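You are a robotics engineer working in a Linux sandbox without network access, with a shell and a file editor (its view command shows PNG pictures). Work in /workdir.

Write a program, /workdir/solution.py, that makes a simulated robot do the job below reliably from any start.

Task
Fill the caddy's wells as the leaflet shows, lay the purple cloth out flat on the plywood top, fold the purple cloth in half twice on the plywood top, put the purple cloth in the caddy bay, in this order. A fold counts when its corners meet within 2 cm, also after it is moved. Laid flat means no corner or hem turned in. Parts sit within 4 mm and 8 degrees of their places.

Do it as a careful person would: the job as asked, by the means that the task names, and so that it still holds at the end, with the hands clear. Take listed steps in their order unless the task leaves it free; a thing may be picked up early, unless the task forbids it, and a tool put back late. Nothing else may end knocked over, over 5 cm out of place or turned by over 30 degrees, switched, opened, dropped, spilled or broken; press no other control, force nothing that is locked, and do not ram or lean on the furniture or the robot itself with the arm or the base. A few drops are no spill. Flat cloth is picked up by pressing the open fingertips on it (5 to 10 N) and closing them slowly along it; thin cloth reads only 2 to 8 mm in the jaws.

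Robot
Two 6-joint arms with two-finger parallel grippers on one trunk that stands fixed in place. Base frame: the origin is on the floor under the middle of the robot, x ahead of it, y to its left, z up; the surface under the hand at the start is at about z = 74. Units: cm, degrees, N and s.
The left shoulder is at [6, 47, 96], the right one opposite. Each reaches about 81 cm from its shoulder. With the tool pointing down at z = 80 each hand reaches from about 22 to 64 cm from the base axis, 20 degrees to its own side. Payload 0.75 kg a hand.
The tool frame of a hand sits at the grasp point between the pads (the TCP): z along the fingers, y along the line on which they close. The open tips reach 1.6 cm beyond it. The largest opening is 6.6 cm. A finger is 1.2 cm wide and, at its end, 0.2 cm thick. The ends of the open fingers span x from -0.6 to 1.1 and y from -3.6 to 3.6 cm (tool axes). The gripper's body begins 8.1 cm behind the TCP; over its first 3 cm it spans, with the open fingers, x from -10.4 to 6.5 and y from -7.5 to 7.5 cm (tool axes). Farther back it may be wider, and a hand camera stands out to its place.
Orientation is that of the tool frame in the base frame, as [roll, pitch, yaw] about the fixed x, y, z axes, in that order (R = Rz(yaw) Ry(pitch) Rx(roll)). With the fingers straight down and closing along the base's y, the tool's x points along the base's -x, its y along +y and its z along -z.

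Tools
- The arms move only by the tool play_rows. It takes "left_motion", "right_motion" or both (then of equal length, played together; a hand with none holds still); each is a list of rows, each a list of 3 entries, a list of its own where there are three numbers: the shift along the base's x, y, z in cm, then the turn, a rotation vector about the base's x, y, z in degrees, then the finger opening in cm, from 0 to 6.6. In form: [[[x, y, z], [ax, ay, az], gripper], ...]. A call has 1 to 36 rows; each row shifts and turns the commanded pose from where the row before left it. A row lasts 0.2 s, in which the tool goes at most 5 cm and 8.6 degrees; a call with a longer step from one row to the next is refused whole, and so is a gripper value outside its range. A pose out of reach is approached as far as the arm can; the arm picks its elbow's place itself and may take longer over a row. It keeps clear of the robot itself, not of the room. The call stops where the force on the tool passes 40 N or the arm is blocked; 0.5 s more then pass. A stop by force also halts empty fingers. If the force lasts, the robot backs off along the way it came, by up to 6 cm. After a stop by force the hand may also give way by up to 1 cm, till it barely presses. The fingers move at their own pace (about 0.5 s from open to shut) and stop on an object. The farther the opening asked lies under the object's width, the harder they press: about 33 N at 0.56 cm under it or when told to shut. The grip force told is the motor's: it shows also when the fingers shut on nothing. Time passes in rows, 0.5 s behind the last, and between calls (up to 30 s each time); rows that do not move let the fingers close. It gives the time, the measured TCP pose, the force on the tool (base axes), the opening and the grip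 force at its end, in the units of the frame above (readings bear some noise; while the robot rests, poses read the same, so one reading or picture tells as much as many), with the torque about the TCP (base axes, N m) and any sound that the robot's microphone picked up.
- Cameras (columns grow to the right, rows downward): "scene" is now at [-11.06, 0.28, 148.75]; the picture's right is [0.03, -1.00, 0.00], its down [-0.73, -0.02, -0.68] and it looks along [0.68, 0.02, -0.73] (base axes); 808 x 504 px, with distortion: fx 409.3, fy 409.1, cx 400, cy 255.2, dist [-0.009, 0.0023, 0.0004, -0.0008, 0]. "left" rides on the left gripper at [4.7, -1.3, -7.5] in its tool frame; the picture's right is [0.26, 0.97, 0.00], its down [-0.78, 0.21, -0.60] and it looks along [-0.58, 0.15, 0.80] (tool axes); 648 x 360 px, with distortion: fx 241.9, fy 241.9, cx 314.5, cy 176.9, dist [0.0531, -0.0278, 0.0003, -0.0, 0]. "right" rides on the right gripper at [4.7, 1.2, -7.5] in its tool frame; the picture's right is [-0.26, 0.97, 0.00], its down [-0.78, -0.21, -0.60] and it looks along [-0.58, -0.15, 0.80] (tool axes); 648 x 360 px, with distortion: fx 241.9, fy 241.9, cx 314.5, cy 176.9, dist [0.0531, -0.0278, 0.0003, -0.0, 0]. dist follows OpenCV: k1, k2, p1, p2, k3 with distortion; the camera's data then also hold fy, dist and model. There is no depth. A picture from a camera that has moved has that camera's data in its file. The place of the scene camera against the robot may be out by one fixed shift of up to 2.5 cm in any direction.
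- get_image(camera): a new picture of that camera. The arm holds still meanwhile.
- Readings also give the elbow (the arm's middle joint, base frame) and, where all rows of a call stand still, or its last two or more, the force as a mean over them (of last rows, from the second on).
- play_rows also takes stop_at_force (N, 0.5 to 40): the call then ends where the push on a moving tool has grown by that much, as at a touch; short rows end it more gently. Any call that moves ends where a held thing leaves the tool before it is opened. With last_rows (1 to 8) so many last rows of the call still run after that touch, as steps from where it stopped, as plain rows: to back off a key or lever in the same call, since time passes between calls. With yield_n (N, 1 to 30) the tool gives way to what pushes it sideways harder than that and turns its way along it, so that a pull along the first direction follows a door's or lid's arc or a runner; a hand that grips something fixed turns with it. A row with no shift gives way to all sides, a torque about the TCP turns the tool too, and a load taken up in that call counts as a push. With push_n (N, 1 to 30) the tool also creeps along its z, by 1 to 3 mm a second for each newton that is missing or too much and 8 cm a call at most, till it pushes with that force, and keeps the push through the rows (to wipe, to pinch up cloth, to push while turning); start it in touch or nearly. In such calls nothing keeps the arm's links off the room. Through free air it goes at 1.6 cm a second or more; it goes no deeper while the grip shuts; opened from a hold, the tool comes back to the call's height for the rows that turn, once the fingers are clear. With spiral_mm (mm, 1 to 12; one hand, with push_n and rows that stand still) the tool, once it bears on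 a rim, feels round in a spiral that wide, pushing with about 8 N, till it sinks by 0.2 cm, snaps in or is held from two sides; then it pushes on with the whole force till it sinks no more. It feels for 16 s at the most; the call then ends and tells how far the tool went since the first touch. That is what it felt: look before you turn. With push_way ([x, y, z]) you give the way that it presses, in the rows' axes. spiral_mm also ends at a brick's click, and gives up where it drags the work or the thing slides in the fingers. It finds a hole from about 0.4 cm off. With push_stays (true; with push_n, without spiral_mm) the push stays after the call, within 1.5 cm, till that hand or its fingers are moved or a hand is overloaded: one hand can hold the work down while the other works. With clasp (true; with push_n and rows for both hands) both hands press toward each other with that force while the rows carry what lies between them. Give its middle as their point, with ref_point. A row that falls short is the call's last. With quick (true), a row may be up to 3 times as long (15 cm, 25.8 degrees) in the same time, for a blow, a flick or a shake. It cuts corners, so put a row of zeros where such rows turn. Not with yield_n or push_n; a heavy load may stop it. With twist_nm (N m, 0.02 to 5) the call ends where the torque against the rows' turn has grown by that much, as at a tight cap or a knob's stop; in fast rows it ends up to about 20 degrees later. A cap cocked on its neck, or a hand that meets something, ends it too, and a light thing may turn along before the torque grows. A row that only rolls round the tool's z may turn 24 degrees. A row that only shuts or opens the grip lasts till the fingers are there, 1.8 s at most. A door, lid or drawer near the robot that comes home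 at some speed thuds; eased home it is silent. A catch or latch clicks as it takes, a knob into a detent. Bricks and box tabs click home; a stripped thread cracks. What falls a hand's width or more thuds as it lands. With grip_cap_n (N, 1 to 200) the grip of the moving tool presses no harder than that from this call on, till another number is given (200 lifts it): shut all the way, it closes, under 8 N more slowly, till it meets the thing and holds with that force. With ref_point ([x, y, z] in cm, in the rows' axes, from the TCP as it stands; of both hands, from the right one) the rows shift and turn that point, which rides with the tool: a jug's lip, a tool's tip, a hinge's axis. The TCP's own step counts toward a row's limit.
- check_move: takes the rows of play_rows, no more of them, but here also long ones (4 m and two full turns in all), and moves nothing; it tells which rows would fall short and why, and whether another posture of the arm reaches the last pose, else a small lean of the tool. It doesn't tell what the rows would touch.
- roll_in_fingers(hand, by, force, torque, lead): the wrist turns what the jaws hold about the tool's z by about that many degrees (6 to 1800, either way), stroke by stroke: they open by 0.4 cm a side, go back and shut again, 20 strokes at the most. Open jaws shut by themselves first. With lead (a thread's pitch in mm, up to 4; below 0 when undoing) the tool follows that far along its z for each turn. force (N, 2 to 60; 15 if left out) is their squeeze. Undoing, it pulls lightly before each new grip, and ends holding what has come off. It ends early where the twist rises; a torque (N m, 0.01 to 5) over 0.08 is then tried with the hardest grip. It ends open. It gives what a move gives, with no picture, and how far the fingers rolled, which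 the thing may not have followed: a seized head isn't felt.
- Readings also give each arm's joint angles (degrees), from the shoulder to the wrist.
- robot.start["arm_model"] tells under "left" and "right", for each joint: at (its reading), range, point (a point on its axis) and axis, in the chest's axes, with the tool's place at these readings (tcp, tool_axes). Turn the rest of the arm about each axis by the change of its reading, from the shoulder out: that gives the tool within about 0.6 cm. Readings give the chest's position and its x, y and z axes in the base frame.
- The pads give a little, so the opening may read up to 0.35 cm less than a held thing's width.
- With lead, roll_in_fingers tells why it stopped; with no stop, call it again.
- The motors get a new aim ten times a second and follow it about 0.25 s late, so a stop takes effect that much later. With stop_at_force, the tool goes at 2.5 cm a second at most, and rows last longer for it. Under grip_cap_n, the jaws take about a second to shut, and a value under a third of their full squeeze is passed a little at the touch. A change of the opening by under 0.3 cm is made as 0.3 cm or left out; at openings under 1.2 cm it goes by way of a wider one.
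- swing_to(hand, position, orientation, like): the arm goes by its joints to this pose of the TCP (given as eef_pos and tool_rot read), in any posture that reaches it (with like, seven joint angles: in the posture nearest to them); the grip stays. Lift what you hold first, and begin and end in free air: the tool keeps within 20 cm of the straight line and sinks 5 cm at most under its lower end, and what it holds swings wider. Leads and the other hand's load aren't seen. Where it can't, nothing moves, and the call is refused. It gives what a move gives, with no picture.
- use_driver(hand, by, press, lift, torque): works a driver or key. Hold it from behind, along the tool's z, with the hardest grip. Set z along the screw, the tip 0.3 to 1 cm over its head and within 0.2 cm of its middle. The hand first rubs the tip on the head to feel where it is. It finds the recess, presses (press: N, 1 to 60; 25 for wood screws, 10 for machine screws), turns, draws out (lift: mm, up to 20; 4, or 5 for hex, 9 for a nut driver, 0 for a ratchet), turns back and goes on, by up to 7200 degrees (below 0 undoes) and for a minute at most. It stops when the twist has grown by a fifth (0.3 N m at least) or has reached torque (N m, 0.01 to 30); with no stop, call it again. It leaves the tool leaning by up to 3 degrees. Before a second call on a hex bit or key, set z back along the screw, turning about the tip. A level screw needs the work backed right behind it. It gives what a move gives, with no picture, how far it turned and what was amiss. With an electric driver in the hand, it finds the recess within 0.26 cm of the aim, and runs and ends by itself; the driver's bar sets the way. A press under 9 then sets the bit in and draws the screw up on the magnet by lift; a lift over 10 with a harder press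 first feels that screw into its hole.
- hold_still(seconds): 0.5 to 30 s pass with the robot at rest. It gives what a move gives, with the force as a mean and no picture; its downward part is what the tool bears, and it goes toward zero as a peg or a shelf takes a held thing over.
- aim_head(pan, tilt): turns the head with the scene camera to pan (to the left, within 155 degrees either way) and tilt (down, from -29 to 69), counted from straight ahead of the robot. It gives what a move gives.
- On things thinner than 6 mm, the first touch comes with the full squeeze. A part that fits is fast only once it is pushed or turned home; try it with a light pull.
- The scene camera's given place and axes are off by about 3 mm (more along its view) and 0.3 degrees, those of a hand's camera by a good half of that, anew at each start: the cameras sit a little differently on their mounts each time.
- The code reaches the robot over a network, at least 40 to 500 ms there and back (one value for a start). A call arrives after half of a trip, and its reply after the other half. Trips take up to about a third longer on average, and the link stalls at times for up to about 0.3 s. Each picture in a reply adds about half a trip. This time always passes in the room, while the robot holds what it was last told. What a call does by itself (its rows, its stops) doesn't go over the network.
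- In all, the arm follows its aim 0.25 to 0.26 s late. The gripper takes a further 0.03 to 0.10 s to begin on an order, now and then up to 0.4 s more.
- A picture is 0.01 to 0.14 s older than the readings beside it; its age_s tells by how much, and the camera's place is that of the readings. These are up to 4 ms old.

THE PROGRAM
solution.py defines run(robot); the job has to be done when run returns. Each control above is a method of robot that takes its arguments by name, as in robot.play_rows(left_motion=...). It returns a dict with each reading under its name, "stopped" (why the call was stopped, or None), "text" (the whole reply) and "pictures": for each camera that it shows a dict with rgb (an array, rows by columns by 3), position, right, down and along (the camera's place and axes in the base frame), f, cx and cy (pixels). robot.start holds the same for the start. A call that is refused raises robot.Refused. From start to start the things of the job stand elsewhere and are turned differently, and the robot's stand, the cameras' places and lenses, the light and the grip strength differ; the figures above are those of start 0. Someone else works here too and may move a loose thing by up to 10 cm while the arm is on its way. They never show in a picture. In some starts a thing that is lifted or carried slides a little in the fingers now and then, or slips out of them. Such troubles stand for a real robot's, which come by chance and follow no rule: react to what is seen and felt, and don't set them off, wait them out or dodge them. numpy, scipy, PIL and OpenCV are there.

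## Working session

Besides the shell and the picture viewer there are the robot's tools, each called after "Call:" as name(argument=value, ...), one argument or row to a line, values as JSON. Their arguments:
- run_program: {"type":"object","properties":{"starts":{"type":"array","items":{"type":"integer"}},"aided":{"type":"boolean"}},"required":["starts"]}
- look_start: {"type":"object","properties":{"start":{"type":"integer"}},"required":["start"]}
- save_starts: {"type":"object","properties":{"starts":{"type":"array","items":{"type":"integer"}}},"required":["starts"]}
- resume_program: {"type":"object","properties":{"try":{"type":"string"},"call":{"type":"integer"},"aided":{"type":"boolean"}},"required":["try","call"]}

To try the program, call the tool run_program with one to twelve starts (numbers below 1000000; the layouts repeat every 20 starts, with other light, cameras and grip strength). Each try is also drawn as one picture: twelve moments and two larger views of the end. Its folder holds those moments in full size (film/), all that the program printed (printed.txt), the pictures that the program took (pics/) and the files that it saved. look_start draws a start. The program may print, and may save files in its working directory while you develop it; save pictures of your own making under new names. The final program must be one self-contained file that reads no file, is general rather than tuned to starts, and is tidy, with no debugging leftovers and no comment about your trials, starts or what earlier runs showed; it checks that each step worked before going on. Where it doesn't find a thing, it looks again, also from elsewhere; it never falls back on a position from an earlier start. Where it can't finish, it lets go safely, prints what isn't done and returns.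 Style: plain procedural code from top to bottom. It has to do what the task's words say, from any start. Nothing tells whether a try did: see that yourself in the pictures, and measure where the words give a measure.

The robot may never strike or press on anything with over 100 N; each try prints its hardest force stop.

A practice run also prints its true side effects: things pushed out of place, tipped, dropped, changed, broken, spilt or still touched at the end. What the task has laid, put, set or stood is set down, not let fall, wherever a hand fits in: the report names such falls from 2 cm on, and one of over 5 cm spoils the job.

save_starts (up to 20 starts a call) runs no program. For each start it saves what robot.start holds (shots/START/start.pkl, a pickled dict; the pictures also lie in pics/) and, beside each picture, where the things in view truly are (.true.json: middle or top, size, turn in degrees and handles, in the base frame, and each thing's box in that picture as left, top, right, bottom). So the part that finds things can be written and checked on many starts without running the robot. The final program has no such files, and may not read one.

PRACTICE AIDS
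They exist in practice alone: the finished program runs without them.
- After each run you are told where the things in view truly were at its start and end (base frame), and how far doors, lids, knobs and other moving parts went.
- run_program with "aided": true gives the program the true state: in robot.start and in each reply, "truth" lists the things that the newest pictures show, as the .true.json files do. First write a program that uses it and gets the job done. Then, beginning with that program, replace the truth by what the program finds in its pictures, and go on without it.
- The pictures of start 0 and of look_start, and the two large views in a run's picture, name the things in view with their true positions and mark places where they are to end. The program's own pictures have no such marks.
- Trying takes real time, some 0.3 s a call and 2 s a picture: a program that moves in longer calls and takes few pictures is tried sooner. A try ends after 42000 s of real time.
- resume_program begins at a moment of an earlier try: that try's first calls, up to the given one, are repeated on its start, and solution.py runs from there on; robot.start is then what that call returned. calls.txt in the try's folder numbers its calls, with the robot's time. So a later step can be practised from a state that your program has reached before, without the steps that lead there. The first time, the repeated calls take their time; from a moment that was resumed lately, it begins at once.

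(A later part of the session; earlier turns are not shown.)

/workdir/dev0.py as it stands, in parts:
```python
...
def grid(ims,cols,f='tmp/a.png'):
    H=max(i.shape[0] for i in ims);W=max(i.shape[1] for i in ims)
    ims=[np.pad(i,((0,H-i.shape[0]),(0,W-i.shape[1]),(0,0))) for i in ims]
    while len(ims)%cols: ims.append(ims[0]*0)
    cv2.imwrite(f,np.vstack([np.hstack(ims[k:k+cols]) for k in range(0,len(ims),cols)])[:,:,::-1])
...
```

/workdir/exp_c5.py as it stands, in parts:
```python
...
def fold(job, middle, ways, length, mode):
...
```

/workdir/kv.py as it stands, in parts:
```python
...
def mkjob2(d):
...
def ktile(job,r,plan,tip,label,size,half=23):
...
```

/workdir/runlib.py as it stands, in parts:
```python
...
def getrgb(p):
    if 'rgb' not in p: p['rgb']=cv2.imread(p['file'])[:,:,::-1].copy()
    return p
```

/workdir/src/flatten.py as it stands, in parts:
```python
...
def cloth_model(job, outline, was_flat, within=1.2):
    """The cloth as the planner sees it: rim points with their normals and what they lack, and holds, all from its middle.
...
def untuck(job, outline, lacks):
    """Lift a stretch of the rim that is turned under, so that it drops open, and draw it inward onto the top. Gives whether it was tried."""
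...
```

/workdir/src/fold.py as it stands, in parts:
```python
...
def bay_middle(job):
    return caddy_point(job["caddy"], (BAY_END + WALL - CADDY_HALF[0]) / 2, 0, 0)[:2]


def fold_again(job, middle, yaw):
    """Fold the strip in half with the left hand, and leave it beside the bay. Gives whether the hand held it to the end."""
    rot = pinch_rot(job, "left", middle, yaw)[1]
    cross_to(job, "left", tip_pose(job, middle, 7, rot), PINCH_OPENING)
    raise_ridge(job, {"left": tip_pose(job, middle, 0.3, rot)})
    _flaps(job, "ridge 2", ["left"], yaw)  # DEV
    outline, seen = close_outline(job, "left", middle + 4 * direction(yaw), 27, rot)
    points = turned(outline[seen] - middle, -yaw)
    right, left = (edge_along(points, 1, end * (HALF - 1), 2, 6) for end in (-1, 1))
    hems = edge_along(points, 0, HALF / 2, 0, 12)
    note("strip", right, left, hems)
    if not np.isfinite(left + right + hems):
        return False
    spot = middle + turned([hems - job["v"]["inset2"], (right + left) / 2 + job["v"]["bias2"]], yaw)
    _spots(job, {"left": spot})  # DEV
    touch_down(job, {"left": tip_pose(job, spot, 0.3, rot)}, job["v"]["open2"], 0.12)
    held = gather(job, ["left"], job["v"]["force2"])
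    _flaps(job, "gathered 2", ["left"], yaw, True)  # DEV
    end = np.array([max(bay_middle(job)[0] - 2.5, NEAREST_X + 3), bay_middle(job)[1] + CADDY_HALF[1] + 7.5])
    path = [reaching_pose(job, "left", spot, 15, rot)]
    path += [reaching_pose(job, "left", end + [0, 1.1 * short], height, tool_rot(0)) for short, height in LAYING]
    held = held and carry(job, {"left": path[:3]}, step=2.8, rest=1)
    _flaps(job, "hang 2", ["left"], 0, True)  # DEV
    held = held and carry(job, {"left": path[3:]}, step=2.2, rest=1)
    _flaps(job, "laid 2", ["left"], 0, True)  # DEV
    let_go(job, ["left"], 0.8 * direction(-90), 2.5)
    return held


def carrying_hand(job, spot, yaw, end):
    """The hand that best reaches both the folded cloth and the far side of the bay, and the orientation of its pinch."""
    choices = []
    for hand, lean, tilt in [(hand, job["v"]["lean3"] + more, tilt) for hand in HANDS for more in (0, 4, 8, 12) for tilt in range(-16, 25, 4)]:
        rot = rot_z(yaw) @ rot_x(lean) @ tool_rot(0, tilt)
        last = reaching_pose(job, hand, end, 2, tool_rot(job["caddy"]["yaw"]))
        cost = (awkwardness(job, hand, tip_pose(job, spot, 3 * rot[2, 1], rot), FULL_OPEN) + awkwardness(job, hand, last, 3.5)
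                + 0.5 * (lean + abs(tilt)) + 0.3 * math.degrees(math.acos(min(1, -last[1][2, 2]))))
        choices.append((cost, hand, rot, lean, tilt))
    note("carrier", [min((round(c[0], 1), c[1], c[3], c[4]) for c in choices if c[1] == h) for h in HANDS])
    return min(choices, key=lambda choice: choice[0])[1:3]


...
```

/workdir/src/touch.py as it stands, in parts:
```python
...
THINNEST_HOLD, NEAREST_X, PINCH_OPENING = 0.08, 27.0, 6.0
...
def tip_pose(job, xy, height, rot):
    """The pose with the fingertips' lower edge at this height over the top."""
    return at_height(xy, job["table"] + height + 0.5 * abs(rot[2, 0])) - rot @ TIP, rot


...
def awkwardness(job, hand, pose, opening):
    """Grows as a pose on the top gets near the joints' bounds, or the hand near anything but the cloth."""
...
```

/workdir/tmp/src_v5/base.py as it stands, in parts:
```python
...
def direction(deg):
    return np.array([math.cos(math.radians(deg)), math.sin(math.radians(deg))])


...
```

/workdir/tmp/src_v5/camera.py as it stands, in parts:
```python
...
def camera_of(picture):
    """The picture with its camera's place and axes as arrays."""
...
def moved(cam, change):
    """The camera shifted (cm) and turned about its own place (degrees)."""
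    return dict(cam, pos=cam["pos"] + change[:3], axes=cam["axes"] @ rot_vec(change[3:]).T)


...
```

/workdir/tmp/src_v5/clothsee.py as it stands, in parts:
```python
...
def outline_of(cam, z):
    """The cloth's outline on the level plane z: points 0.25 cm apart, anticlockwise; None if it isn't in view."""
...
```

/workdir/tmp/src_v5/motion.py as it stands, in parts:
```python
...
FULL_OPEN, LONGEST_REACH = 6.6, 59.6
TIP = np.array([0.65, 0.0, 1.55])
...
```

```bash
cd /workdir; python3 - <<'E'
p='src/fold.py';s=open(p).read()
s=s.replace('''        cost = (awkwardness(job, hand, tip_pose(job, spot, 3 * rot[2, 1], rot), FULL_OPEN) + awkwardness(job, hand, last, 3.5)
''','''        cost = (awkwardness(job, hand, tip_pose(job, spot, 3 * rot[2, 1], rot), job["v"]["open3"]) + awkwardness(job, hand, last, 3.5)
                + awkwardness(job, hand, tip_pose(job, spot + direction(yaw + 90) * (0.7 + 2.5 * job["v"]["drift3"]), 0.3, rot), 0)
''').replace('for more in (0, 4, 8, 12) for','for more in (0, 4, 8, 12, 16) for').replace('max(bay_middle(job)[0] - 2.5, NEAREST_X + 3)','max(bay_middle(job)[0] - 3.5, NEAREST_X + 3)')
open(p,'w').write(s)
E
./mk.sh exp_k2.py; for l in 1 10 17; do echo == $l; python3 fake4.py $l 2>&1 | tail -1 | cut -c1-330; grep -E "carrier" /tmp/log.txt; done
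cat > t39.py <<'E'
# untuck dry check on stuck looks of run 025
from kv import *
out=[]
for d,i in (('025_start0',90),('025_start0',114),('025_start8',111),('025_start12',108),('025_start12',120),('025_start12',102)):
    job,R=mkjob2(d);r=R[i];job['v']=dict(lift=3.5)
    cam=moved(camera_of(getrgb(r['reply']['pictures']['scene'])),job['scene_error']);o=outline_of(cam,74.2)
    cl=cloth_model(job,o,False)
    import solution as S
    got=[]
    def fake(job,hand,pose,grip): got.append(pose);raise StopIteration
    G=untuck.__globals__;G['cross_to']=fake;G['note']=print
    for t in (1,):
        job['time']=i
        try: untuck(job,o,cl['lacks'])
        except StopIteration: pass
    p,rot=got[0];tip=(p+rot@TIP)[:2];e=tip+3*rot[:2,1]
    out.append(ktile(job,r,[[complex(*tip),complex(*e)]],None,d,300))
grid(out,6)
E
cat dev0.py | head -20; python3 t39.py
```

```text
2624 solution.py
== 1
{('left', 'things'): (2.1, [47.0, 6.0, 76.0]), ('left', 'caddy'): (1.8, [38.0, 4.0, 76.0]), ('left', 'margin'): (1.8, [70.0, 50.0, 77.0]), ('right', 'things'): (1.2, [47.0, 6.0, 77.0]), ('right', 'caddy'): (0.9, [42.0, 6.0, 77.0]), ('right', 'margin'): (-0.7, [46.0, 6.0, 76.0])}
[73 131 6] carrier [(np.float64(47.4), 'left', 8, 0), (np.float64(44.1), 'right', 20, 16)]
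== 10
{('left', 'things'): (0.7, [45.0, 4.0, 76.0]), ('left', 'caddy'): (2.1, [32.0, 3.0, 76.0]), ('left', 'margin'): (2.5, [67.0, 49.0, 87.0]), ('right', 'things'): (1.9, [30.0, 4.0, 77.0]), ('right', 'caddy'): (1.4, [40.0, -16.0, 77.0]), ('right', 'margin'): (1.7, [42.0, 4.0, 76.0])}
[73 130 5] carrier [(np.float64(44.9), 'left', 6, 0), (np.float64(9.5), 'right', 10, 0)]
== 17
{('left', 'things'): (2.4, [47.0, 7.0, 76.0]), ('left', 'caddy'): (2.4, [33.0, 4.0, 76.0]), ('left', 'margin'): (1.3, [71.0, 50.0, 87.0]), ('right', 'things'): (1.7, [46.0, 5.0, 77.0]), ('right', 'caddy'): (1.1, [42.0, 5.0, 77.0]), ('right', 'margin'): (0.7, [46.0, 5.0, 76.0])}
[73 131 5] carrier [(np.float64(60.6), 'left', 6, 0), (np.float64(15.1), 'right', 18, 4)]
import time,types,sys,lib0,pickle
from runlib import *
for _f in open('/workdir/src/ORDER').read().split(): exec(compile(open(f'/workdir/src/{_f}.py').read(),_f+'.py','exec'))
np.set_printoptions(precision=2,suppress=True,linewidth=200)
def note(*a): pass
def grid(ims,cols,f='tmp/a.png'):
    H=max(i.shape[0] for i in ims);W=max(i.shape[1] for i in ims)
    ims=[np.pad(i,((0,H-i.shape[0]),(0,W-i.shape[1]),(0,0))) for i in ims]
    while len(ims)%cols: ims.append(ims[0]*0)
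    cv2.imwrite(f,np.vstack([np.hstack(ims[k:k+cols]) for k in range(0,len(ims),cols)])[:,:,::-1])
def cloth_tile(cam,t,label,size=260,half=24,shift=0):
    o=outline_of(cam,74.3)
    if o is None: return np.zeros((size,size,3),np.uint8)
    c=(o.max(0)+o.min(0))/2;cell=2*half/size
    im=top_view(cam,cam['rgb'],(c[0]-half,c[0]+half-cell/2),(c[1]-half,c[1]+half-cell/2),74.3,cell)[0][::-1,::-1].copy()
    im=np.clip(im*(150/max(np.percentile(im.mean(2),80),1)),0,255).astype(np.uint8)
    px=lambda p:tuple(int(round(v)) for v in (size-1-(p[1]-c[1]+half)/cell,size-1-(p[0]-c[0]+half)/cell))
    for p in o[::4]: cv2.circle(im,px(p),0,(255,255,255),-1)
    for k in tips_of(o):
        cv2.line(im,px(k['xy']),px(k['xy']+direction(k['inward'])*2),(255,0,0),1);cv2.putText(im,'%d'%k['angle'],px(k['xy']-direction(k['inward'])*2+[-.5,1.5]),0,.33,(0,0,0),1)
untuck [33.72 23.23] [-0.02  1.  ] 3.4385516715612865 3.2977735548131246 1.2376535568373024
caddy [41.22 -9.08 74.  ] -0.3425698757108162 346 0.8871794871794871
untuck [35.76 24.87] [0.04 1.  ] 3.248434686169027 3.6968720368624393 1.0174716502332106
caddy [45.05 -5.16 74.  ] -0.378168310926965 371 0.9512820512820512
untuck [55.43 16.91] [ 0.52 -0.86] 3.0 0.61911105994631 1.8578882622341248
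caddy [ 45.2  -14.01  74.  ] -0.2580447231192571 384 0.9411764705882353
untuck [50.68  8.66] [ 0.73 -0.68] 5.0898989837365916 4.393363330448322 2.7788029523226676
caddy [ 45.2  -14.01  74.  ] -0.2580447231192571 384 0.9411764705882353
untuck [55.52 10.73] [ 0.3  -0.95] 3.6544033366868853 3.564002947243311 9.551351387028008
caddy [ 45.2  -14.01  74.  ] -0.2580447231192571 384 0.9411764705882353
untuck [58.34 39.8 ] [-0.27 -0.96] 3.9092900474407135 3.9648873843373034 0.23480578210966468
```

View /workdir/tmp/a.png

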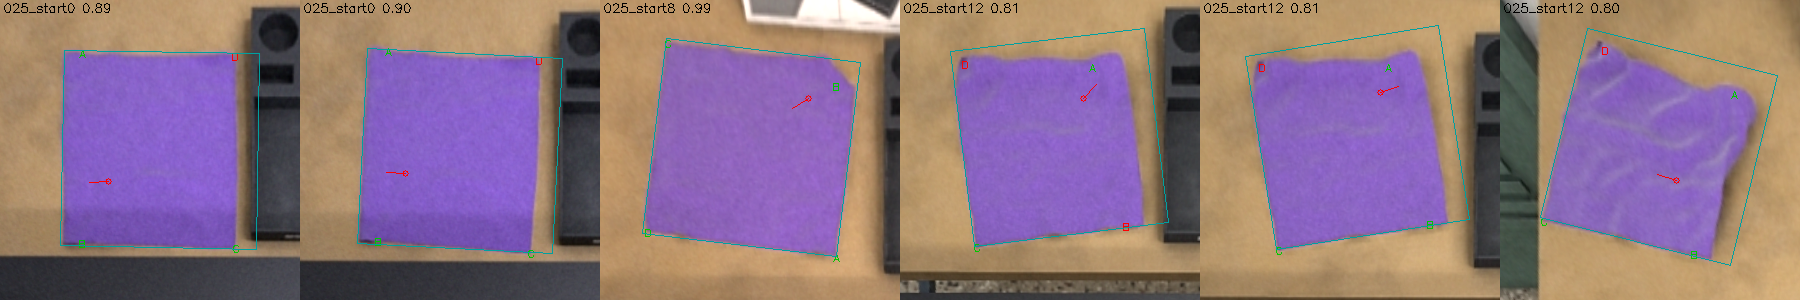

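Call:
run_program(
  starts=[0,1,2,3,5,7,9,11,13,14,18,19],
  aided=true,
)

```text
start 0: the program ran to its end; ended at 422 s after 185 calls; force stops 0; side effects: none; picture: runs/026_start0/film.png
truly, at the start (base frame, cm): wax tin middle [55.3, -43.1, 76.4], turned 98.0 degrees; pocket lube can middle [37.5, -25.8, 79.6], turned -174.0 degrees; tyre sealant bottle middle [45.8, -27.6, 78.6], turned 15.0 degrees; chrome polish bottle middle [60.4, -29.5, 78.9], turned -147.0 degrees; visor spray bottle middle [39.7, -39.2, 79.0], turned 44.0 degrees; touch-up paint bottle middle [24.1, -35.3, 77.4], turned 37.0 degrees; spare bulb case middle [54.1, -33.9, 76.9], turned -157.0 degrees; purple cloth middle [45.9, 27.6, 75.6], its own corners [[41.9, 27.5, 74.1], [43.1, 16.3, 74.1], [39.7, 25.5, 74.1], [56.3, 39.9, 74.6]], 29% lying open; plywood top top [56.0, 0.0, 74.0], turned -90.0 degrees; caddy bay top [34.6, -10.0, 74.4], turned -90.0 degrees; care kit caddy middle [41.0, -10.0, 75.5], turned -90.0 degrees
truly, at the end (base frame, cm): wax tin middle [55.3, -43.1, 76.4], turned 98.0 degrees; pocket lube can middle [37.5, -25.8, 79.6], turned -174.0 degrees; tyre sealant bottle middle [45.8, -27.6, 78.6], turned 15.0 degrees; chrome polish bottle middle [60.4, -29.5, 78.9], turned -147.0 degrees; visor spray bottle middle [39.7, -39.2, 79.0], turned 44.0 degrees; touch-up paint bottle middle [24.1, -35.3, 77.4], turned 37.0 degrees; spare bulb case middle [54.1, -33.9, 76.9], turned -157.0 degrees; purple cloth middle [34.2, -10.4, 75.0], its own corners [[40.8, -3.5, 74.5], [40.5, -6.1, 75.0], [41.2, -3.4, 74.8], [41.0, -3.4, 74.7]], 22% lying open; plywood top top [56.0, 0.0, 74.0], turned -90.0 degrees; caddy bay top [34.6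, -10.0, 74.4], turned -90.0 degrees

start 1: the program ran to its end; ended at 382 s after 154 calls; force stops 0; side effects: none; picture: runs/026_start1/film.png
truly, at the start (base frame, cm): wax tin middle [49.6, -29.5, 76.4], turned -86.0 degrees; pocket lube can middle [69.6, -33.7, 79.6], turned -148.0 degrees; tyre sealant bottle middle [36.4, -26.4, 78.6], turned -109.0 degrees; chrome polish bottle middle [53.6, -41.4, 78.9], turned -84.0 degrees; visor spray bottle middle [41.5, -46.8, 79.0], turned -127.0 degrees; touch-up paint bottle middle [40.9, -34.1, 77.4], turned -115.0 degrees; spare bulb case middle [65.3, -26.2, 76.9], turned -170.0 degrees; purple cloth middle [45.6, 29.3, 76.3], its own corners [[40.9, 27.5, 74.1], [48.2, 20.4, 74.1], [40.1, 25.0, 78.2], [50.5, 41.7, 74.3]], 21% lying open; plywood top top [66.0, 0.0, 74.0], turned -90.0 degrees; caddy bay top [44.6, -10.0, 74.4], turned -90.0 degrees
truly, at the end (base frame, cm): wax tin middle [49.6, -29.5, 76.4], turned -86.0 degrees; pocket lube can middle [69.6, -33.7, 79.6], turned -148.0 degrees; tyre sealant bottle middle [36.4, -26.4, 78.6], turned -109.0 degrees; chrome polish bottle middle [53.6, -41.4, 78.9], turned -84.0 degrees; visor spray bottle middle [41.5, -46.8, 79.0], turned -127.0 degrees; touch-up paint bottle middle [40.9, -34.1, 77.4], turned -115.0 degrees; spare bulb case middle [65.3, -26.2, 76.9], turned -170.0 degrees; purple cloth middle [44.7, 16.8, 74.5], its own corners [[61.7, 13.4, 75.7], [46.2, 25.9, 74.1], [43.9, 26.2, 74.4], [46.0, 1.9, 74.2]], 66% lying open; plywood top top [66.0, 0.0, 74.0], turned -90.0 degrees; caddy bay top [44.6, -10.0, 74.4], turned -90.0 degrees; care kit caddy middle [51.0, -10.0, 75.5], turned -90.0 degrees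; leaflet middle [80.8, -4.3, 87.3], turned -88.0 degrees

start 2: the program ran to its end; ended at 391 s after 152 calls; force stops 0; side effects: none; picture: runs/026_start2/film.png
truly, at the start (base frame, cm): wax tin middle [60.1, -22.1, 76.4], turned 41.0 degrees; pocket lube can middle [63.3, -10.5, 79.6], turned -146.0 degrees; tyre sealant bottle middle [37.9, -22.1, 78.6], turned 34.0 degrees; chrome polish bottle middle [51.4, -28.2, 78.9], turned 168.0 degrees; visor spray bottle middle [44.4, -35.3, 79.0], turned 24.0 degrees; touch-up paint bottle middle [33.4, -30.0, 77.4], turned -111.0 degrees; spare bulb case middle [28.4, -26.4, 76.9], turned 8.0 degrees; purple cloth middle [45.5, 37.0, 76.0], its own corners [[40.5, 36.5, 74.1], [46.9, 29.7, 74.1], [47.5, 31.3, 77.4], [48.8, 49.8, 74.1]], 23% lying open; plywood top top [56.0, 10.0, 74.0], turned -90.0 degrees; caddy bay top [34.6, 0.0, 74.4], turned -90.0 degrees; care kit caddy middle [41.0, 0.0, 75.5], turned -90.0 degrees
truly, at the end (base frame, cm): wax tin middle [60.1, -22.1, 76.4], turned 41.0 degrees; pocket lube can middle [63.3, -10.5, 79.6], turned -146.0 degrees; tyre sealant bottle middle [37.9, -22.1, 78.6], turned 34.0 degrees; chrome polish bottle middle [51.4, -28.2, 78.9], turned 168.0 degrees; visor spray bottle middle [44.4, -35.3, 79.0], turned 24.0 degrees; touch-up paint bottle middle [33.4, -30.0, 77.4], turned -111.0 degrees; spare bulb case middle [28.4, -26.4, 76.9], turned 8.0 degrees; purple cloth middle [47.3, 59.3, 74.5], its own corners [[66.7, 60.0, 74.6], [49.0, 68.3, 74.1], [27.6, 61.2, 74.1], [47.4, 52.9, 74.1]], 77% lying open; plywood top top [56.0, 10.0, 74.0], turned -90.0 degrees; caddy bay top [34.6, 0.0, 74.4], turned -90.0 degrees

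start 3: the program ran to its end; ended at 352 s after 160 calls; force stops 0; side effects: none; picture: runs/026_start3/film.png
truly, at the start (base frame, cm): wax tin middle [57.4, -27.3, 76.4], turned 2.0 degrees; pocket lube can middle [41.8, -40.7, 79.6], turned 141.0 degrees; tyre sealant bottle middle [28.7, -23.2, 78.6], turned -77.0 degrees; chrome polish bottle middle [49.5, -27.8, 78.9], turned -168.0 degrees; visor spray bottle middle [26.0, -30.8, 79.0], turned -125.0 degrees; touch-up paint bottle middle [44.4, -20.7, 77.4], turned -94.0 degrees; spare bulb case middle [27.0, -37.5, 76.9], turned 156.0 degrees; purple cloth middle [39.1, 26.7, 76.2], its own corners [[34.0, 25.8, 74.1], [38.4, 16.9, 74.1], [33.3, 25.3, 77.5], [47.1, 34.4, 74.1]], 20% lying open; plywood top top [51.0, 5.0, 74.0], turned -90.0 degrees; caddy bay top [29.6, -5.0, 74.4], turned -90.0 degrees; care kit caddy middle [36.0, -5.0, 75.5], turned -90.0 degrees; leaflet middle [70.7, 2.0, 87.3], turned -83.0 degrees
truly, at the end (base frame, cm): wax tin middle [57.4, -27.3, 76.4], turned 2.0 degrees; pocket lube can middle [41.8, -40.7, 79.6], turned 141.0 degrees; tyre sealant bottle middle [28.7, -23.2, 78.6], turned -77.0 degrees; chrome polish bottle middle [49.5, -27.8, 78.9], turned -168.0 degrees; visor spray bottle middle [26.0, -30.8, 79.0], turned -125.0 degrees; touch-up paint bottle middle [44.4, -20.7, 77.4], turned -94.0 degrees; spare bulb case middle [27.0, -37.5, 76.9], turned 156.0 degrees; purple cloth middle [28.5, -0.7, 76.0], its own corners [[30.6, 8.1, 74.1], [28.7, 11.5, 78.9], [35.5, 1.7, 74.5], [34.0, 1.0, 74.5]], 25% lying open; plywood top top [51.0, 5.0, 74.0], turned -90.0 degrees; caddy bay top [29.6, -5.0, 74.4], turned -90.0 degrees

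start 5: the program ran to its end; ended at 358 s after 141 calls; force stops 0; side effects: none; picture: runs/026_start5/film.png
truly, at the start (base frame, cm): wax tin middle [28.1, -33.2, 76.4], turned -1.0 degrees; pocket lube can middle [34.9, -23.2, 79.6], turned -101.0 degrees; tyre sealant bottle middle [59.2, -11.7, 78.6], turned -112.0 degrees; chrome polish bottle middle [25.5, -23.9, 78.9], turned 4.0 degrees; visor spray bottle middle [49.7, -35.4, 79.0], turned -97.0 degrees; touch-up paint bottle middle [43.9, -26.3, 77.4], turned -35.0 degrees; spare bulb case middle [29.7, -47.8, 76.9], turned -41.0 degrees; purple cloth middle [37.9, 32.3, 75.9], its own corners [[33.6, 32.7, 74.1], [38.8, 24.6, 74.1], [31.8, 29.0, 77.5], [44.4, 43.9, 74.1]], 21% lying open; plywood top top [51.0, 5.0, 74.0], turned -90.0 degrees; caddy bay top [29.6, -5.0, 74.4], turned -90.0 degrees; care kit caddy middle [36.0, -5.0, 75.5], turned -90.0 degrees
truly, at the end (base frame, cm): wax tin middle [28.1, -33.2, 76.4], turned -1.0 degrees; pocket lube can middle [34.9, -23.2, 79.6], turned -101.0 degrees; tyre sealant bottle middle [59.2, -11.7, 78.6], turned -112.0 degrees; chrome polish bottle middle [25.5, -23.9, 78.9], turned 4.0 degrees; visor spray bottle middle [49.7, -35.4, 79.0], turned -97.0 degrees; touch-up paint bottle middle [43.9, -26.3, 77.4], turned -35.0 degrees; spare bulb case middle [29.7, -47.8, 76.9], turned -41.0 degrees; purple cloth middle [29.6, -7.2, 75.0], its own corners [[36.8, 1.6, 74.5], [35.1, -2.6, 74.8], [36.7, -1.4, 75.6], [35.3, 0.2, 74.5]], 28% lying open; plywood top top [51.0, 5.0, 74.0], turned -90.0 degrees; caddy bay top [29.6, -5.0, 74.4], turned -90.0 degrees

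start 7: the program ran to its end; ended at 390 s after 167 calls; force stops 0; side effects: none; picture: runs/026_start7/film.png
truly, at the start (base frame, cm): wax tin middle [64.3, -21.4, 76.4], turned -116.0 degrees; pocket lube can middle [44.5, -26.2, 79.6], turned 109.0 degrees; tyre sealant bottle middle [23.4, -43.3, 78.6], turned 64.0 degrees; chrome polish bottle middle [44.2, -39.4, 78.9], turned -116.0 degrees; visor spray bottle middle [35.0, -20.8, 79.0], turned -67.0 degrees; touch-up paint bottle middle [36.5, -29.7, 77.4], turned 4.0 degrees; spare bulb case middle [23.0, -28.9, 76.9], turned -113.0 degrees; purple cloth middle [36.8, 22.0, 76.5], its own corners [[32.2, 20.3, 74.1], [37.4, 11.9, 74.1], [31.1, 18.4, 77.7], [40.7, 33.4, 74.1]], 20% lying open; plywood top top [51.0, 5.0, 74.0], turned -90.0 degrees; caddy bay top [29.6, -5.0, 74.4], turned -90.0 degrees; care kit caddy middle [36.0, -5.0, 75.5], turned -90.0 degrees; leaflet middle [68.5, 5.8, 87.3], turned -94.0 degrees
truly, at the end (base frame, cm): wax tin middle [64.3, -21.4, 76.4], turned -116.0 degrees; pocket lube can middle [44.5, -26.2, 79.6], turned 109.0 degrees; tyre sealant bottle middle [23.4, -43.3, 78.6], turned 64.0 degrees; chrome polish bottle middle [44.2, -39.4, 78.9], turned -116.0 degrees; visor spray bottle middle [35.0, -20.8, 79.0], turned -67.0 degrees; touch-up paint bottle middle [36.5, -29.7, 77.4], turned 4.0 degrees; spare bulb case middle [23.0, -28.9, 76.9], turned -113.0 degrees; purple cloth middle [32.5, 19.1, 74.5], its own corners [[24.5, 16.0, 74.7], [15.3, 21.8, 74.1], [36.9, 38.1, 74.1], [51.6, 12.9, 74.2]], 77% lying open; plywood top top [51.0, 5.0, 74.0], turned -90.0 degrees; caddy bay top [29.6, -5.0, 74.4], turned -90.0 degrees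; care kit caddy middle [36.0, -5.0, 75.5], turned -90.0 degrees; leaflet middle [68.5, 5.8, 87.3], turned -94.0 degrees

start 9: the program ran to its end; ended at 382 s after 144 calls; force stops 0; side effects: none; picture: runs/026_start9/film.png
truly, at the start (base frame, cm): wax tin middle [53.9, -26.1, 76.4], turned -19.0 degrees; pocket lube can middle [64.7, -21.3, 79.6], turned 82.0 degrees; tyre sealant bottle middle [43.3, -37.3, 78.6], turned -103.0 degrees; chrome polish bottle middle [33.3, -38.2, 78.9], turned 72.0 degrees; visor spray bottle middle [58.5, -33.6, 79.0], turned -166.0 degrees; touch-up paint bottle middle [44.8, -22.2, 77.4], turned 95.0 degrees; spare bulb case middle [33.8, -28.1, 76.9], turned -171.0 degrees; purple cloth middle [46.6, 23.2, 75.9], its own corners [[42.3, 23.7, 74.1], [46.7, 16.7, 74.1], [42.5, 20.7, 74.8], [56.2, 34.4, 75.0]], 21% lying open; plywood top top [61.0, 5.0, 74.0], turned -90.0 degrees; caddy bay top [39.6, -5.0, 74.4], turned -90.0 degrees; care kit caddy middle [46.0, -5.0, 75.5], turned -90.0 degrees
truly, at the end (base frame, cm): wax tin middle [53.9, -26.1, 76.4], turned -19.0 degrees; pocket lube can middle [64.7, -21.3, 79.6], turned 82.0 degrees; tyre sealant bottle middle [43.3, -37.3, 78.6], turned -103.0 degrees; chrome polish bottle middle [33.3, -38.2, 78.9], turned 72.0 degrees; visor spray bottle middle [58.5, -33.6, 79.0], turned -166.0 degrees; touch-up paint bottle middle [44.8, -22.2, 77.4], turned 95.0 degrees; spare bulb case middle [33.8, -28.1, 76.9], turned -171.0 degrees; purple cloth middle [38.3, 19.5, 74.6], its own corners [[29.4, 32.7, 74.1], [22.8, 10.3, 72.8], [36.5, 14.8, 74.2], [54.4, 25.6, 74.1]], 63% lying open; plywood top top [61.0, 5.0, 74.0], turned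 -90.0 degrees; caddy bay top [39.6, -5.0, 74.4], turned -90.0 degrees; care kit caddy middle [46.0, -5.0, 75.5], turned -90.0 degrees; leaflet middle [79.1, 4.6, 87.3], turned -94.0 degrees

start 11: the program ran to its end; ended at 385 s after 153 calls; force stops 0; side effects: none; picture: runs/026_start11/film.png
truly, at the start (base frame, cm): wax tin middle [44.6, -42.6, 76.4], turned 159.0 degrees; pocket lube can middle [58.5, -22.7, 79.6], turned 136.0 degrees; tyre sealant bottle middle [36.4, -25.2, 78.6], turned -156.0 degrees; chrome polish bottle middle [62.5, -32.9, 78.9], turned -101.0 degrees; visor spray bottle middle [46.1, -26.4, 79.0], turned 90.0 degrees; touch-up paint bottle middle [49.5, -20.0, 77.4], turned 116.0 degrees; spare bulb case middle [50.8, -32.9, 76.9], turned 134.0 degrees; purple cloth middle [46.6, 36.1, 76.4], its own corners [[42.0, 35.8, 74.1], [47.1, 29.5, 74.1], [40.1, 33.8, 74.1], [45.8, 48.7, 74.1]], 20% lying open; plywood top top [61.0, 5.0, 74.0], turned -90.0 degrees; caddy bay top [39.6, -5.0, 74.4], turned -90.0 degrees; care kit caddy middle [46.0, -5.0, 75.5], turned -90.0 degrees
truly, at the end (base frame, cm): wax tin middle [44.6, -42.6, 76.4], turned 159.0 degrees; pocket lube can middle [58.5, -22.7, 79.6], turned 136.0 degrees; tyre sealant bottle middle [36.4, -25.2, 78.6], turned -156.0 degrees; chrome polish bottle middle [62.5, -32.9, 78.9], turned -101.0 degrees; visor spray bottle middle [46.1, -26.4, 79.0], turned 90.0 degrees; touch-up paint bottle middle [49.5, -20.0, 77.4], turned 116.0 degrees; spare bulb case middle [50.8, -32.9, 76.9], turned 134.0 degrees; purple cloth middle [46.6, 54.4, 74.9], its own corners [[26.8, 49.8, 74.8], [46.7, 56.4, 74.4], [67.8, 52.6, 75.1], [42.1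, 58.2, 74.4]], 47% lying open; plywood top top [61.0, 5.0, 74.0], turned -90.0 degrees; caddy bay top [39.6, -5.0, 74.4], turned -90.0 degrees

start 13: the program ran to its end; ended at 277 s after 137 calls; force stops 0; side effects: none; picture: runs/026_start13/film.png
truly, at the start (base frame, cm): wax tin middle [55.2, -46.1, 76.4], turned 157.0 degrees; pocket lube can middle [58.0, -32.4, 79.6], turned -39.0 degrees; tyre sealant bottle middle [46.1, -50.7, 78.6], turned -141.0 degrees; chrome polish bottle middle [45.6, -37.2, 78.9], turned 173.0 degrees; visor spray bottle middle [37.9, -30.5, 79.0], turned 116.0 degrees; touch-up paint bottle middle [40.0, -50.5, 77.4], turned -121.0 degrees; spare bulb case middle [34.8, -41.4, 76.9], turned -62.0 degrees; purple cloth middle [53.2, 22.3, 76.1], its own corners [[47.9, 19.9, 74.1], [54.4, 11.6, 74.1], [47.4, 22.5, 77.8], [58.9, 34.5, 74.2]], 22% lying open; plywood top top [61.0, -5.0, 74.0], turned -90.0 degrees; caddy bay top [39.6, -15.0, 74.4], turned -90.0 degrees; care kit caddy middle [46.0, -15.0, 75.5], turned -90.0 degrees
truly, at the end (base frame, cm): wax tin middle [55.2, -46.1, 76.4], turned 157.0 degrees; pocket lube can middle [58.0, -32.4, 79.6], turned -39.0 degrees; tyre sealant bottle middle [46.1, -50.7, 78.6], turned -141.0 degrees; chrome polish bottle middle [45.6, -37.2, 78.9], turned 173.0 degrees; visor spray bottle middle [37.9, -30.5, 79.0], turned 116.0 degrees; touch-up paint bottle middle [40.0, -50.5, 77.4], turned -121.0 degrees; spare bulb case middle [34.8, -41.4, 76.9], turned -62.0 degrees; purple cloth middle [39.3, -14.5, 74.9], its own corners [[47.5, -9.0, 75.1], [44.8, -7.6, 74.7], [45.9, -6.6, 74.5], [45.9, -8.9, 74.5]], 28% lying open; plywood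 top top [61.0, -5.0, 74.0], turned -90.0 degrees; caddy bay top [39.6, -15.0, 74.4], turned -90.0 degrees

start 14: the program ran to its end; ended at 433 s after 192 calls; force stops 0; side effects: none; picture: runs/026_start14/film.png
truly, at the start (base frame, cm): wax tin middle [38.1, -29.2, 76.4], turned -86.0 degrees; pocket lube can middle [67.7, -15.8, 79.6], turned -152.0 degrees; tyre sealant bottle middle [35.8, -20.9, 78.6], turned -5.0 degrees; chrome polish bottle middle [47.1, -25.3, 78.9], turned -21.0 degrees; visor spray bottle middle [43.5, -41.8, 79.0], turned 27.0 degrees; touch-up paint bottle middle [53.7, -27.8, 77.4], turned 153.0 degrees; spare bulb case middle [62.6, -31.8, 76.9], turned 59.0 degrees; purple cloth middle [48.6, 28.3, 75.6], its own corners [[44.6, 28.3, 74.1], [47.7, 19.1, 74.1], [42.1, 28.6, 74.1], [57.6, 41.9, 74.4]], 26% lying open; plywood top top [61.0, 5.0, 74.0], turned -90.0 degrees; caddy bay top [39.6, -5.0, 74.4], turned -90.0 degrees; care kit caddy middle [46.0, -5.0, 75.5], turned -90.0 degrees
truly, at the end (base frame, cm): wax tin middle [38.1, -29.2, 76.4], turned -86.0 degrees; pocket lube can middle [67.7, -15.8, 79.6], turned -152.0 degrees; tyre sealant bottle middle [35.8, -20.9, 78.6], turned -5.0 degrees; chrome polish bottle middle [47.1, -25.3, 78.9], turned -21.0 degrees; visor spray bottle middle [43.5, -41.8, 79.0], turned 27.0 degrees; touch-up paint bottle middle [53.7, -27.8, 77.4], turned 153.0 degrees; spare bulb case middle [62.6, -31.8, 76.9], turned 59.0 degrees; purple cloth middle [36.9, 20.9, 75.1], its own corners [[34.0, 18.9, 74.1], [36.3, 33.2, 74.5], [44.3, 22.8, 75.3], [44.4, 24.0, 74.1]], 30% lying open; plywood top top [61.0, 5.0, 74.0], turned -90.0 degrees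; caddy bay top [39.6, -5.0, 74.4], turned -90.0 degrees

start 18: the program ran to its end; ended at 261 s after 130 calls; force stops 0; side effects: none; picture: runs/026_start18/film.png
truly, at the start (base frame, cm): wax tin middle [36.2, -29.8, 76.4], turned 157.0 degrees; pocket lube can middle [59.9, -31.0, 79.6], turned 56.0 degrees; tyre sealant bottle middle [30.1, -38.7, 78.6], turned -171.0 degrees; chrome polish bottle middle [46.1, -25.4, 78.9], turned 155.0 degrees; visor spray bottle middle [40.3, -46.6, 79.0], turned 10.0 degrees; touch-up paint bottle middle [51.7, -42.7, 77.4], turned -109.0 degrees; spare bulb case middle [26.8, -28.5, 76.9], turned -141.0 degrees; purple cloth middle [43.3, 26.2, 76.3], its own corners [[39.0, 26.8, 74.1], [43.6, 17.8, 74.1], [36.3, 22.4, 78.3], [51.3, 37.2, 74.1]], 22% lying open; plywood top top [56.0, 0.0, 74.0], turned -90.0 degrees; caddy bay top [34.6, -10.0, 74.4], turned -90.0 degrees; care kit caddy middle [41.0, -10.0, 75.5], turned -90.0 degrees
truly, at the end (base frame, cm): wax tin middle [36.2, -29.8, 76.4], turned 157.0 degrees; pocket lube can middle [59.9, -31.0, 79.6], turned 56.0 degrees; tyre sealant bottle middle [30.1, -38.7, 78.6], turned -171.0 degrees; chrome polish bottle middle [46.1, -25.4, 78.9], turned 155.0 degrees; visor spray bottle middle [40.3, -46.6, 79.0], turned 10.0 degrees; touch-up paint bottle middle [51.7, -42.7, 77.4], turned -109.0 degrees; spare bulb case middle [26.8, -28.5, 76.9], turned -141.0 degrees; purple cloth middle [33.7, -6.0, 76.0], its own corners [[40.2, -4.7, 74.7], [32.2, 5.1, 75.6], [37.1, 5.2, 74.1], [40.1, -2.2, 74.5]], 28% lying open; plywood top top [56.0, 0.0, 74.0], turned -90.0 degrees; caddy bay top [34.6, -10.0, 74.4], turned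 -90.0 degrees

start 19: the program ran to its end; ended at 380 s after 153 calls; force stops 1, the hardest at 44 N; side effects: none; picture: runs/026_start19/film.png
truly, at the start (base frame, cm): wax tin middle [40.8, -35.6, 76.4], turned 159.0 degrees; pocket lube can middle [64.7, -28.5, 79.6], turned -28.0 degrees; tyre sealant bottle middle [56.4, -22.0, 78.6], turned 84.0 degrees; chrome polish bottle middle [51.8, -33.2, 78.9], turned 70.0 degrees; visor spray bottle middle [39.7, -26.7, 79.0], turned 175.0 degrees; touch-up paint bottle middle [66.3, -18.8, 77.4], turned -43.0 degrees; spare bulb case middle [61.7, -40.8, 76.9], turned 148.0 degrees; purple cloth middle [51.8, 28.7, 76.2], its own corners [[47.2, 27.0, 74.1], [53.7, 18.8, 74.1], [46.0, 26.1, 78.3], [56.6, 40.1, 74.1]], 19% lying open; plywood top top [61.0, 5.0, 74.0], turned -90.0 degrees; caddy bay top [39.6, -5.0, 74.4], turned -90.0 degrees; care kit caddy middle [46.0, -5.0, 75.5], turned -90.0 degrees
truly, at the end (base frame, cm): wax tin middle [40.8, -35.6, 76.4], turned 159.0 degrees; pocket lube can middle [64.7, -28.5, 79.6], turned -28.0 degrees; tyre sealant bottle middle [56.4, -22.0, 78.6], turned 84.0 degrees; chrome polish bottle middle [51.8, -33.2, 78.9], turned 70.0 degrees; visor spray bottle middle [39.7, -26.7, 79.0], turned 175.0 degrees; touch-up paint bottle middle [66.3, -18.8, 77.4], turned -43.0 degrees; spare bulb case middle [61.7, -40.8, 76.9], turned 148.0 degrees; purple cloth middle [62.4, 48.6, 74.2], its own corners [[59.8, 28.2, 74.1], [42.2, 50.7, 74.1], [64.6, 69.4, 74.1], [83.0, 46.2, 74.1]], 98% lying open; plywood top top [61.0, 5.0, 74.0], turned -90.0 degrees; caddy bay top [39.6, -5.0, 74.4], turned -90.0 degrees
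```

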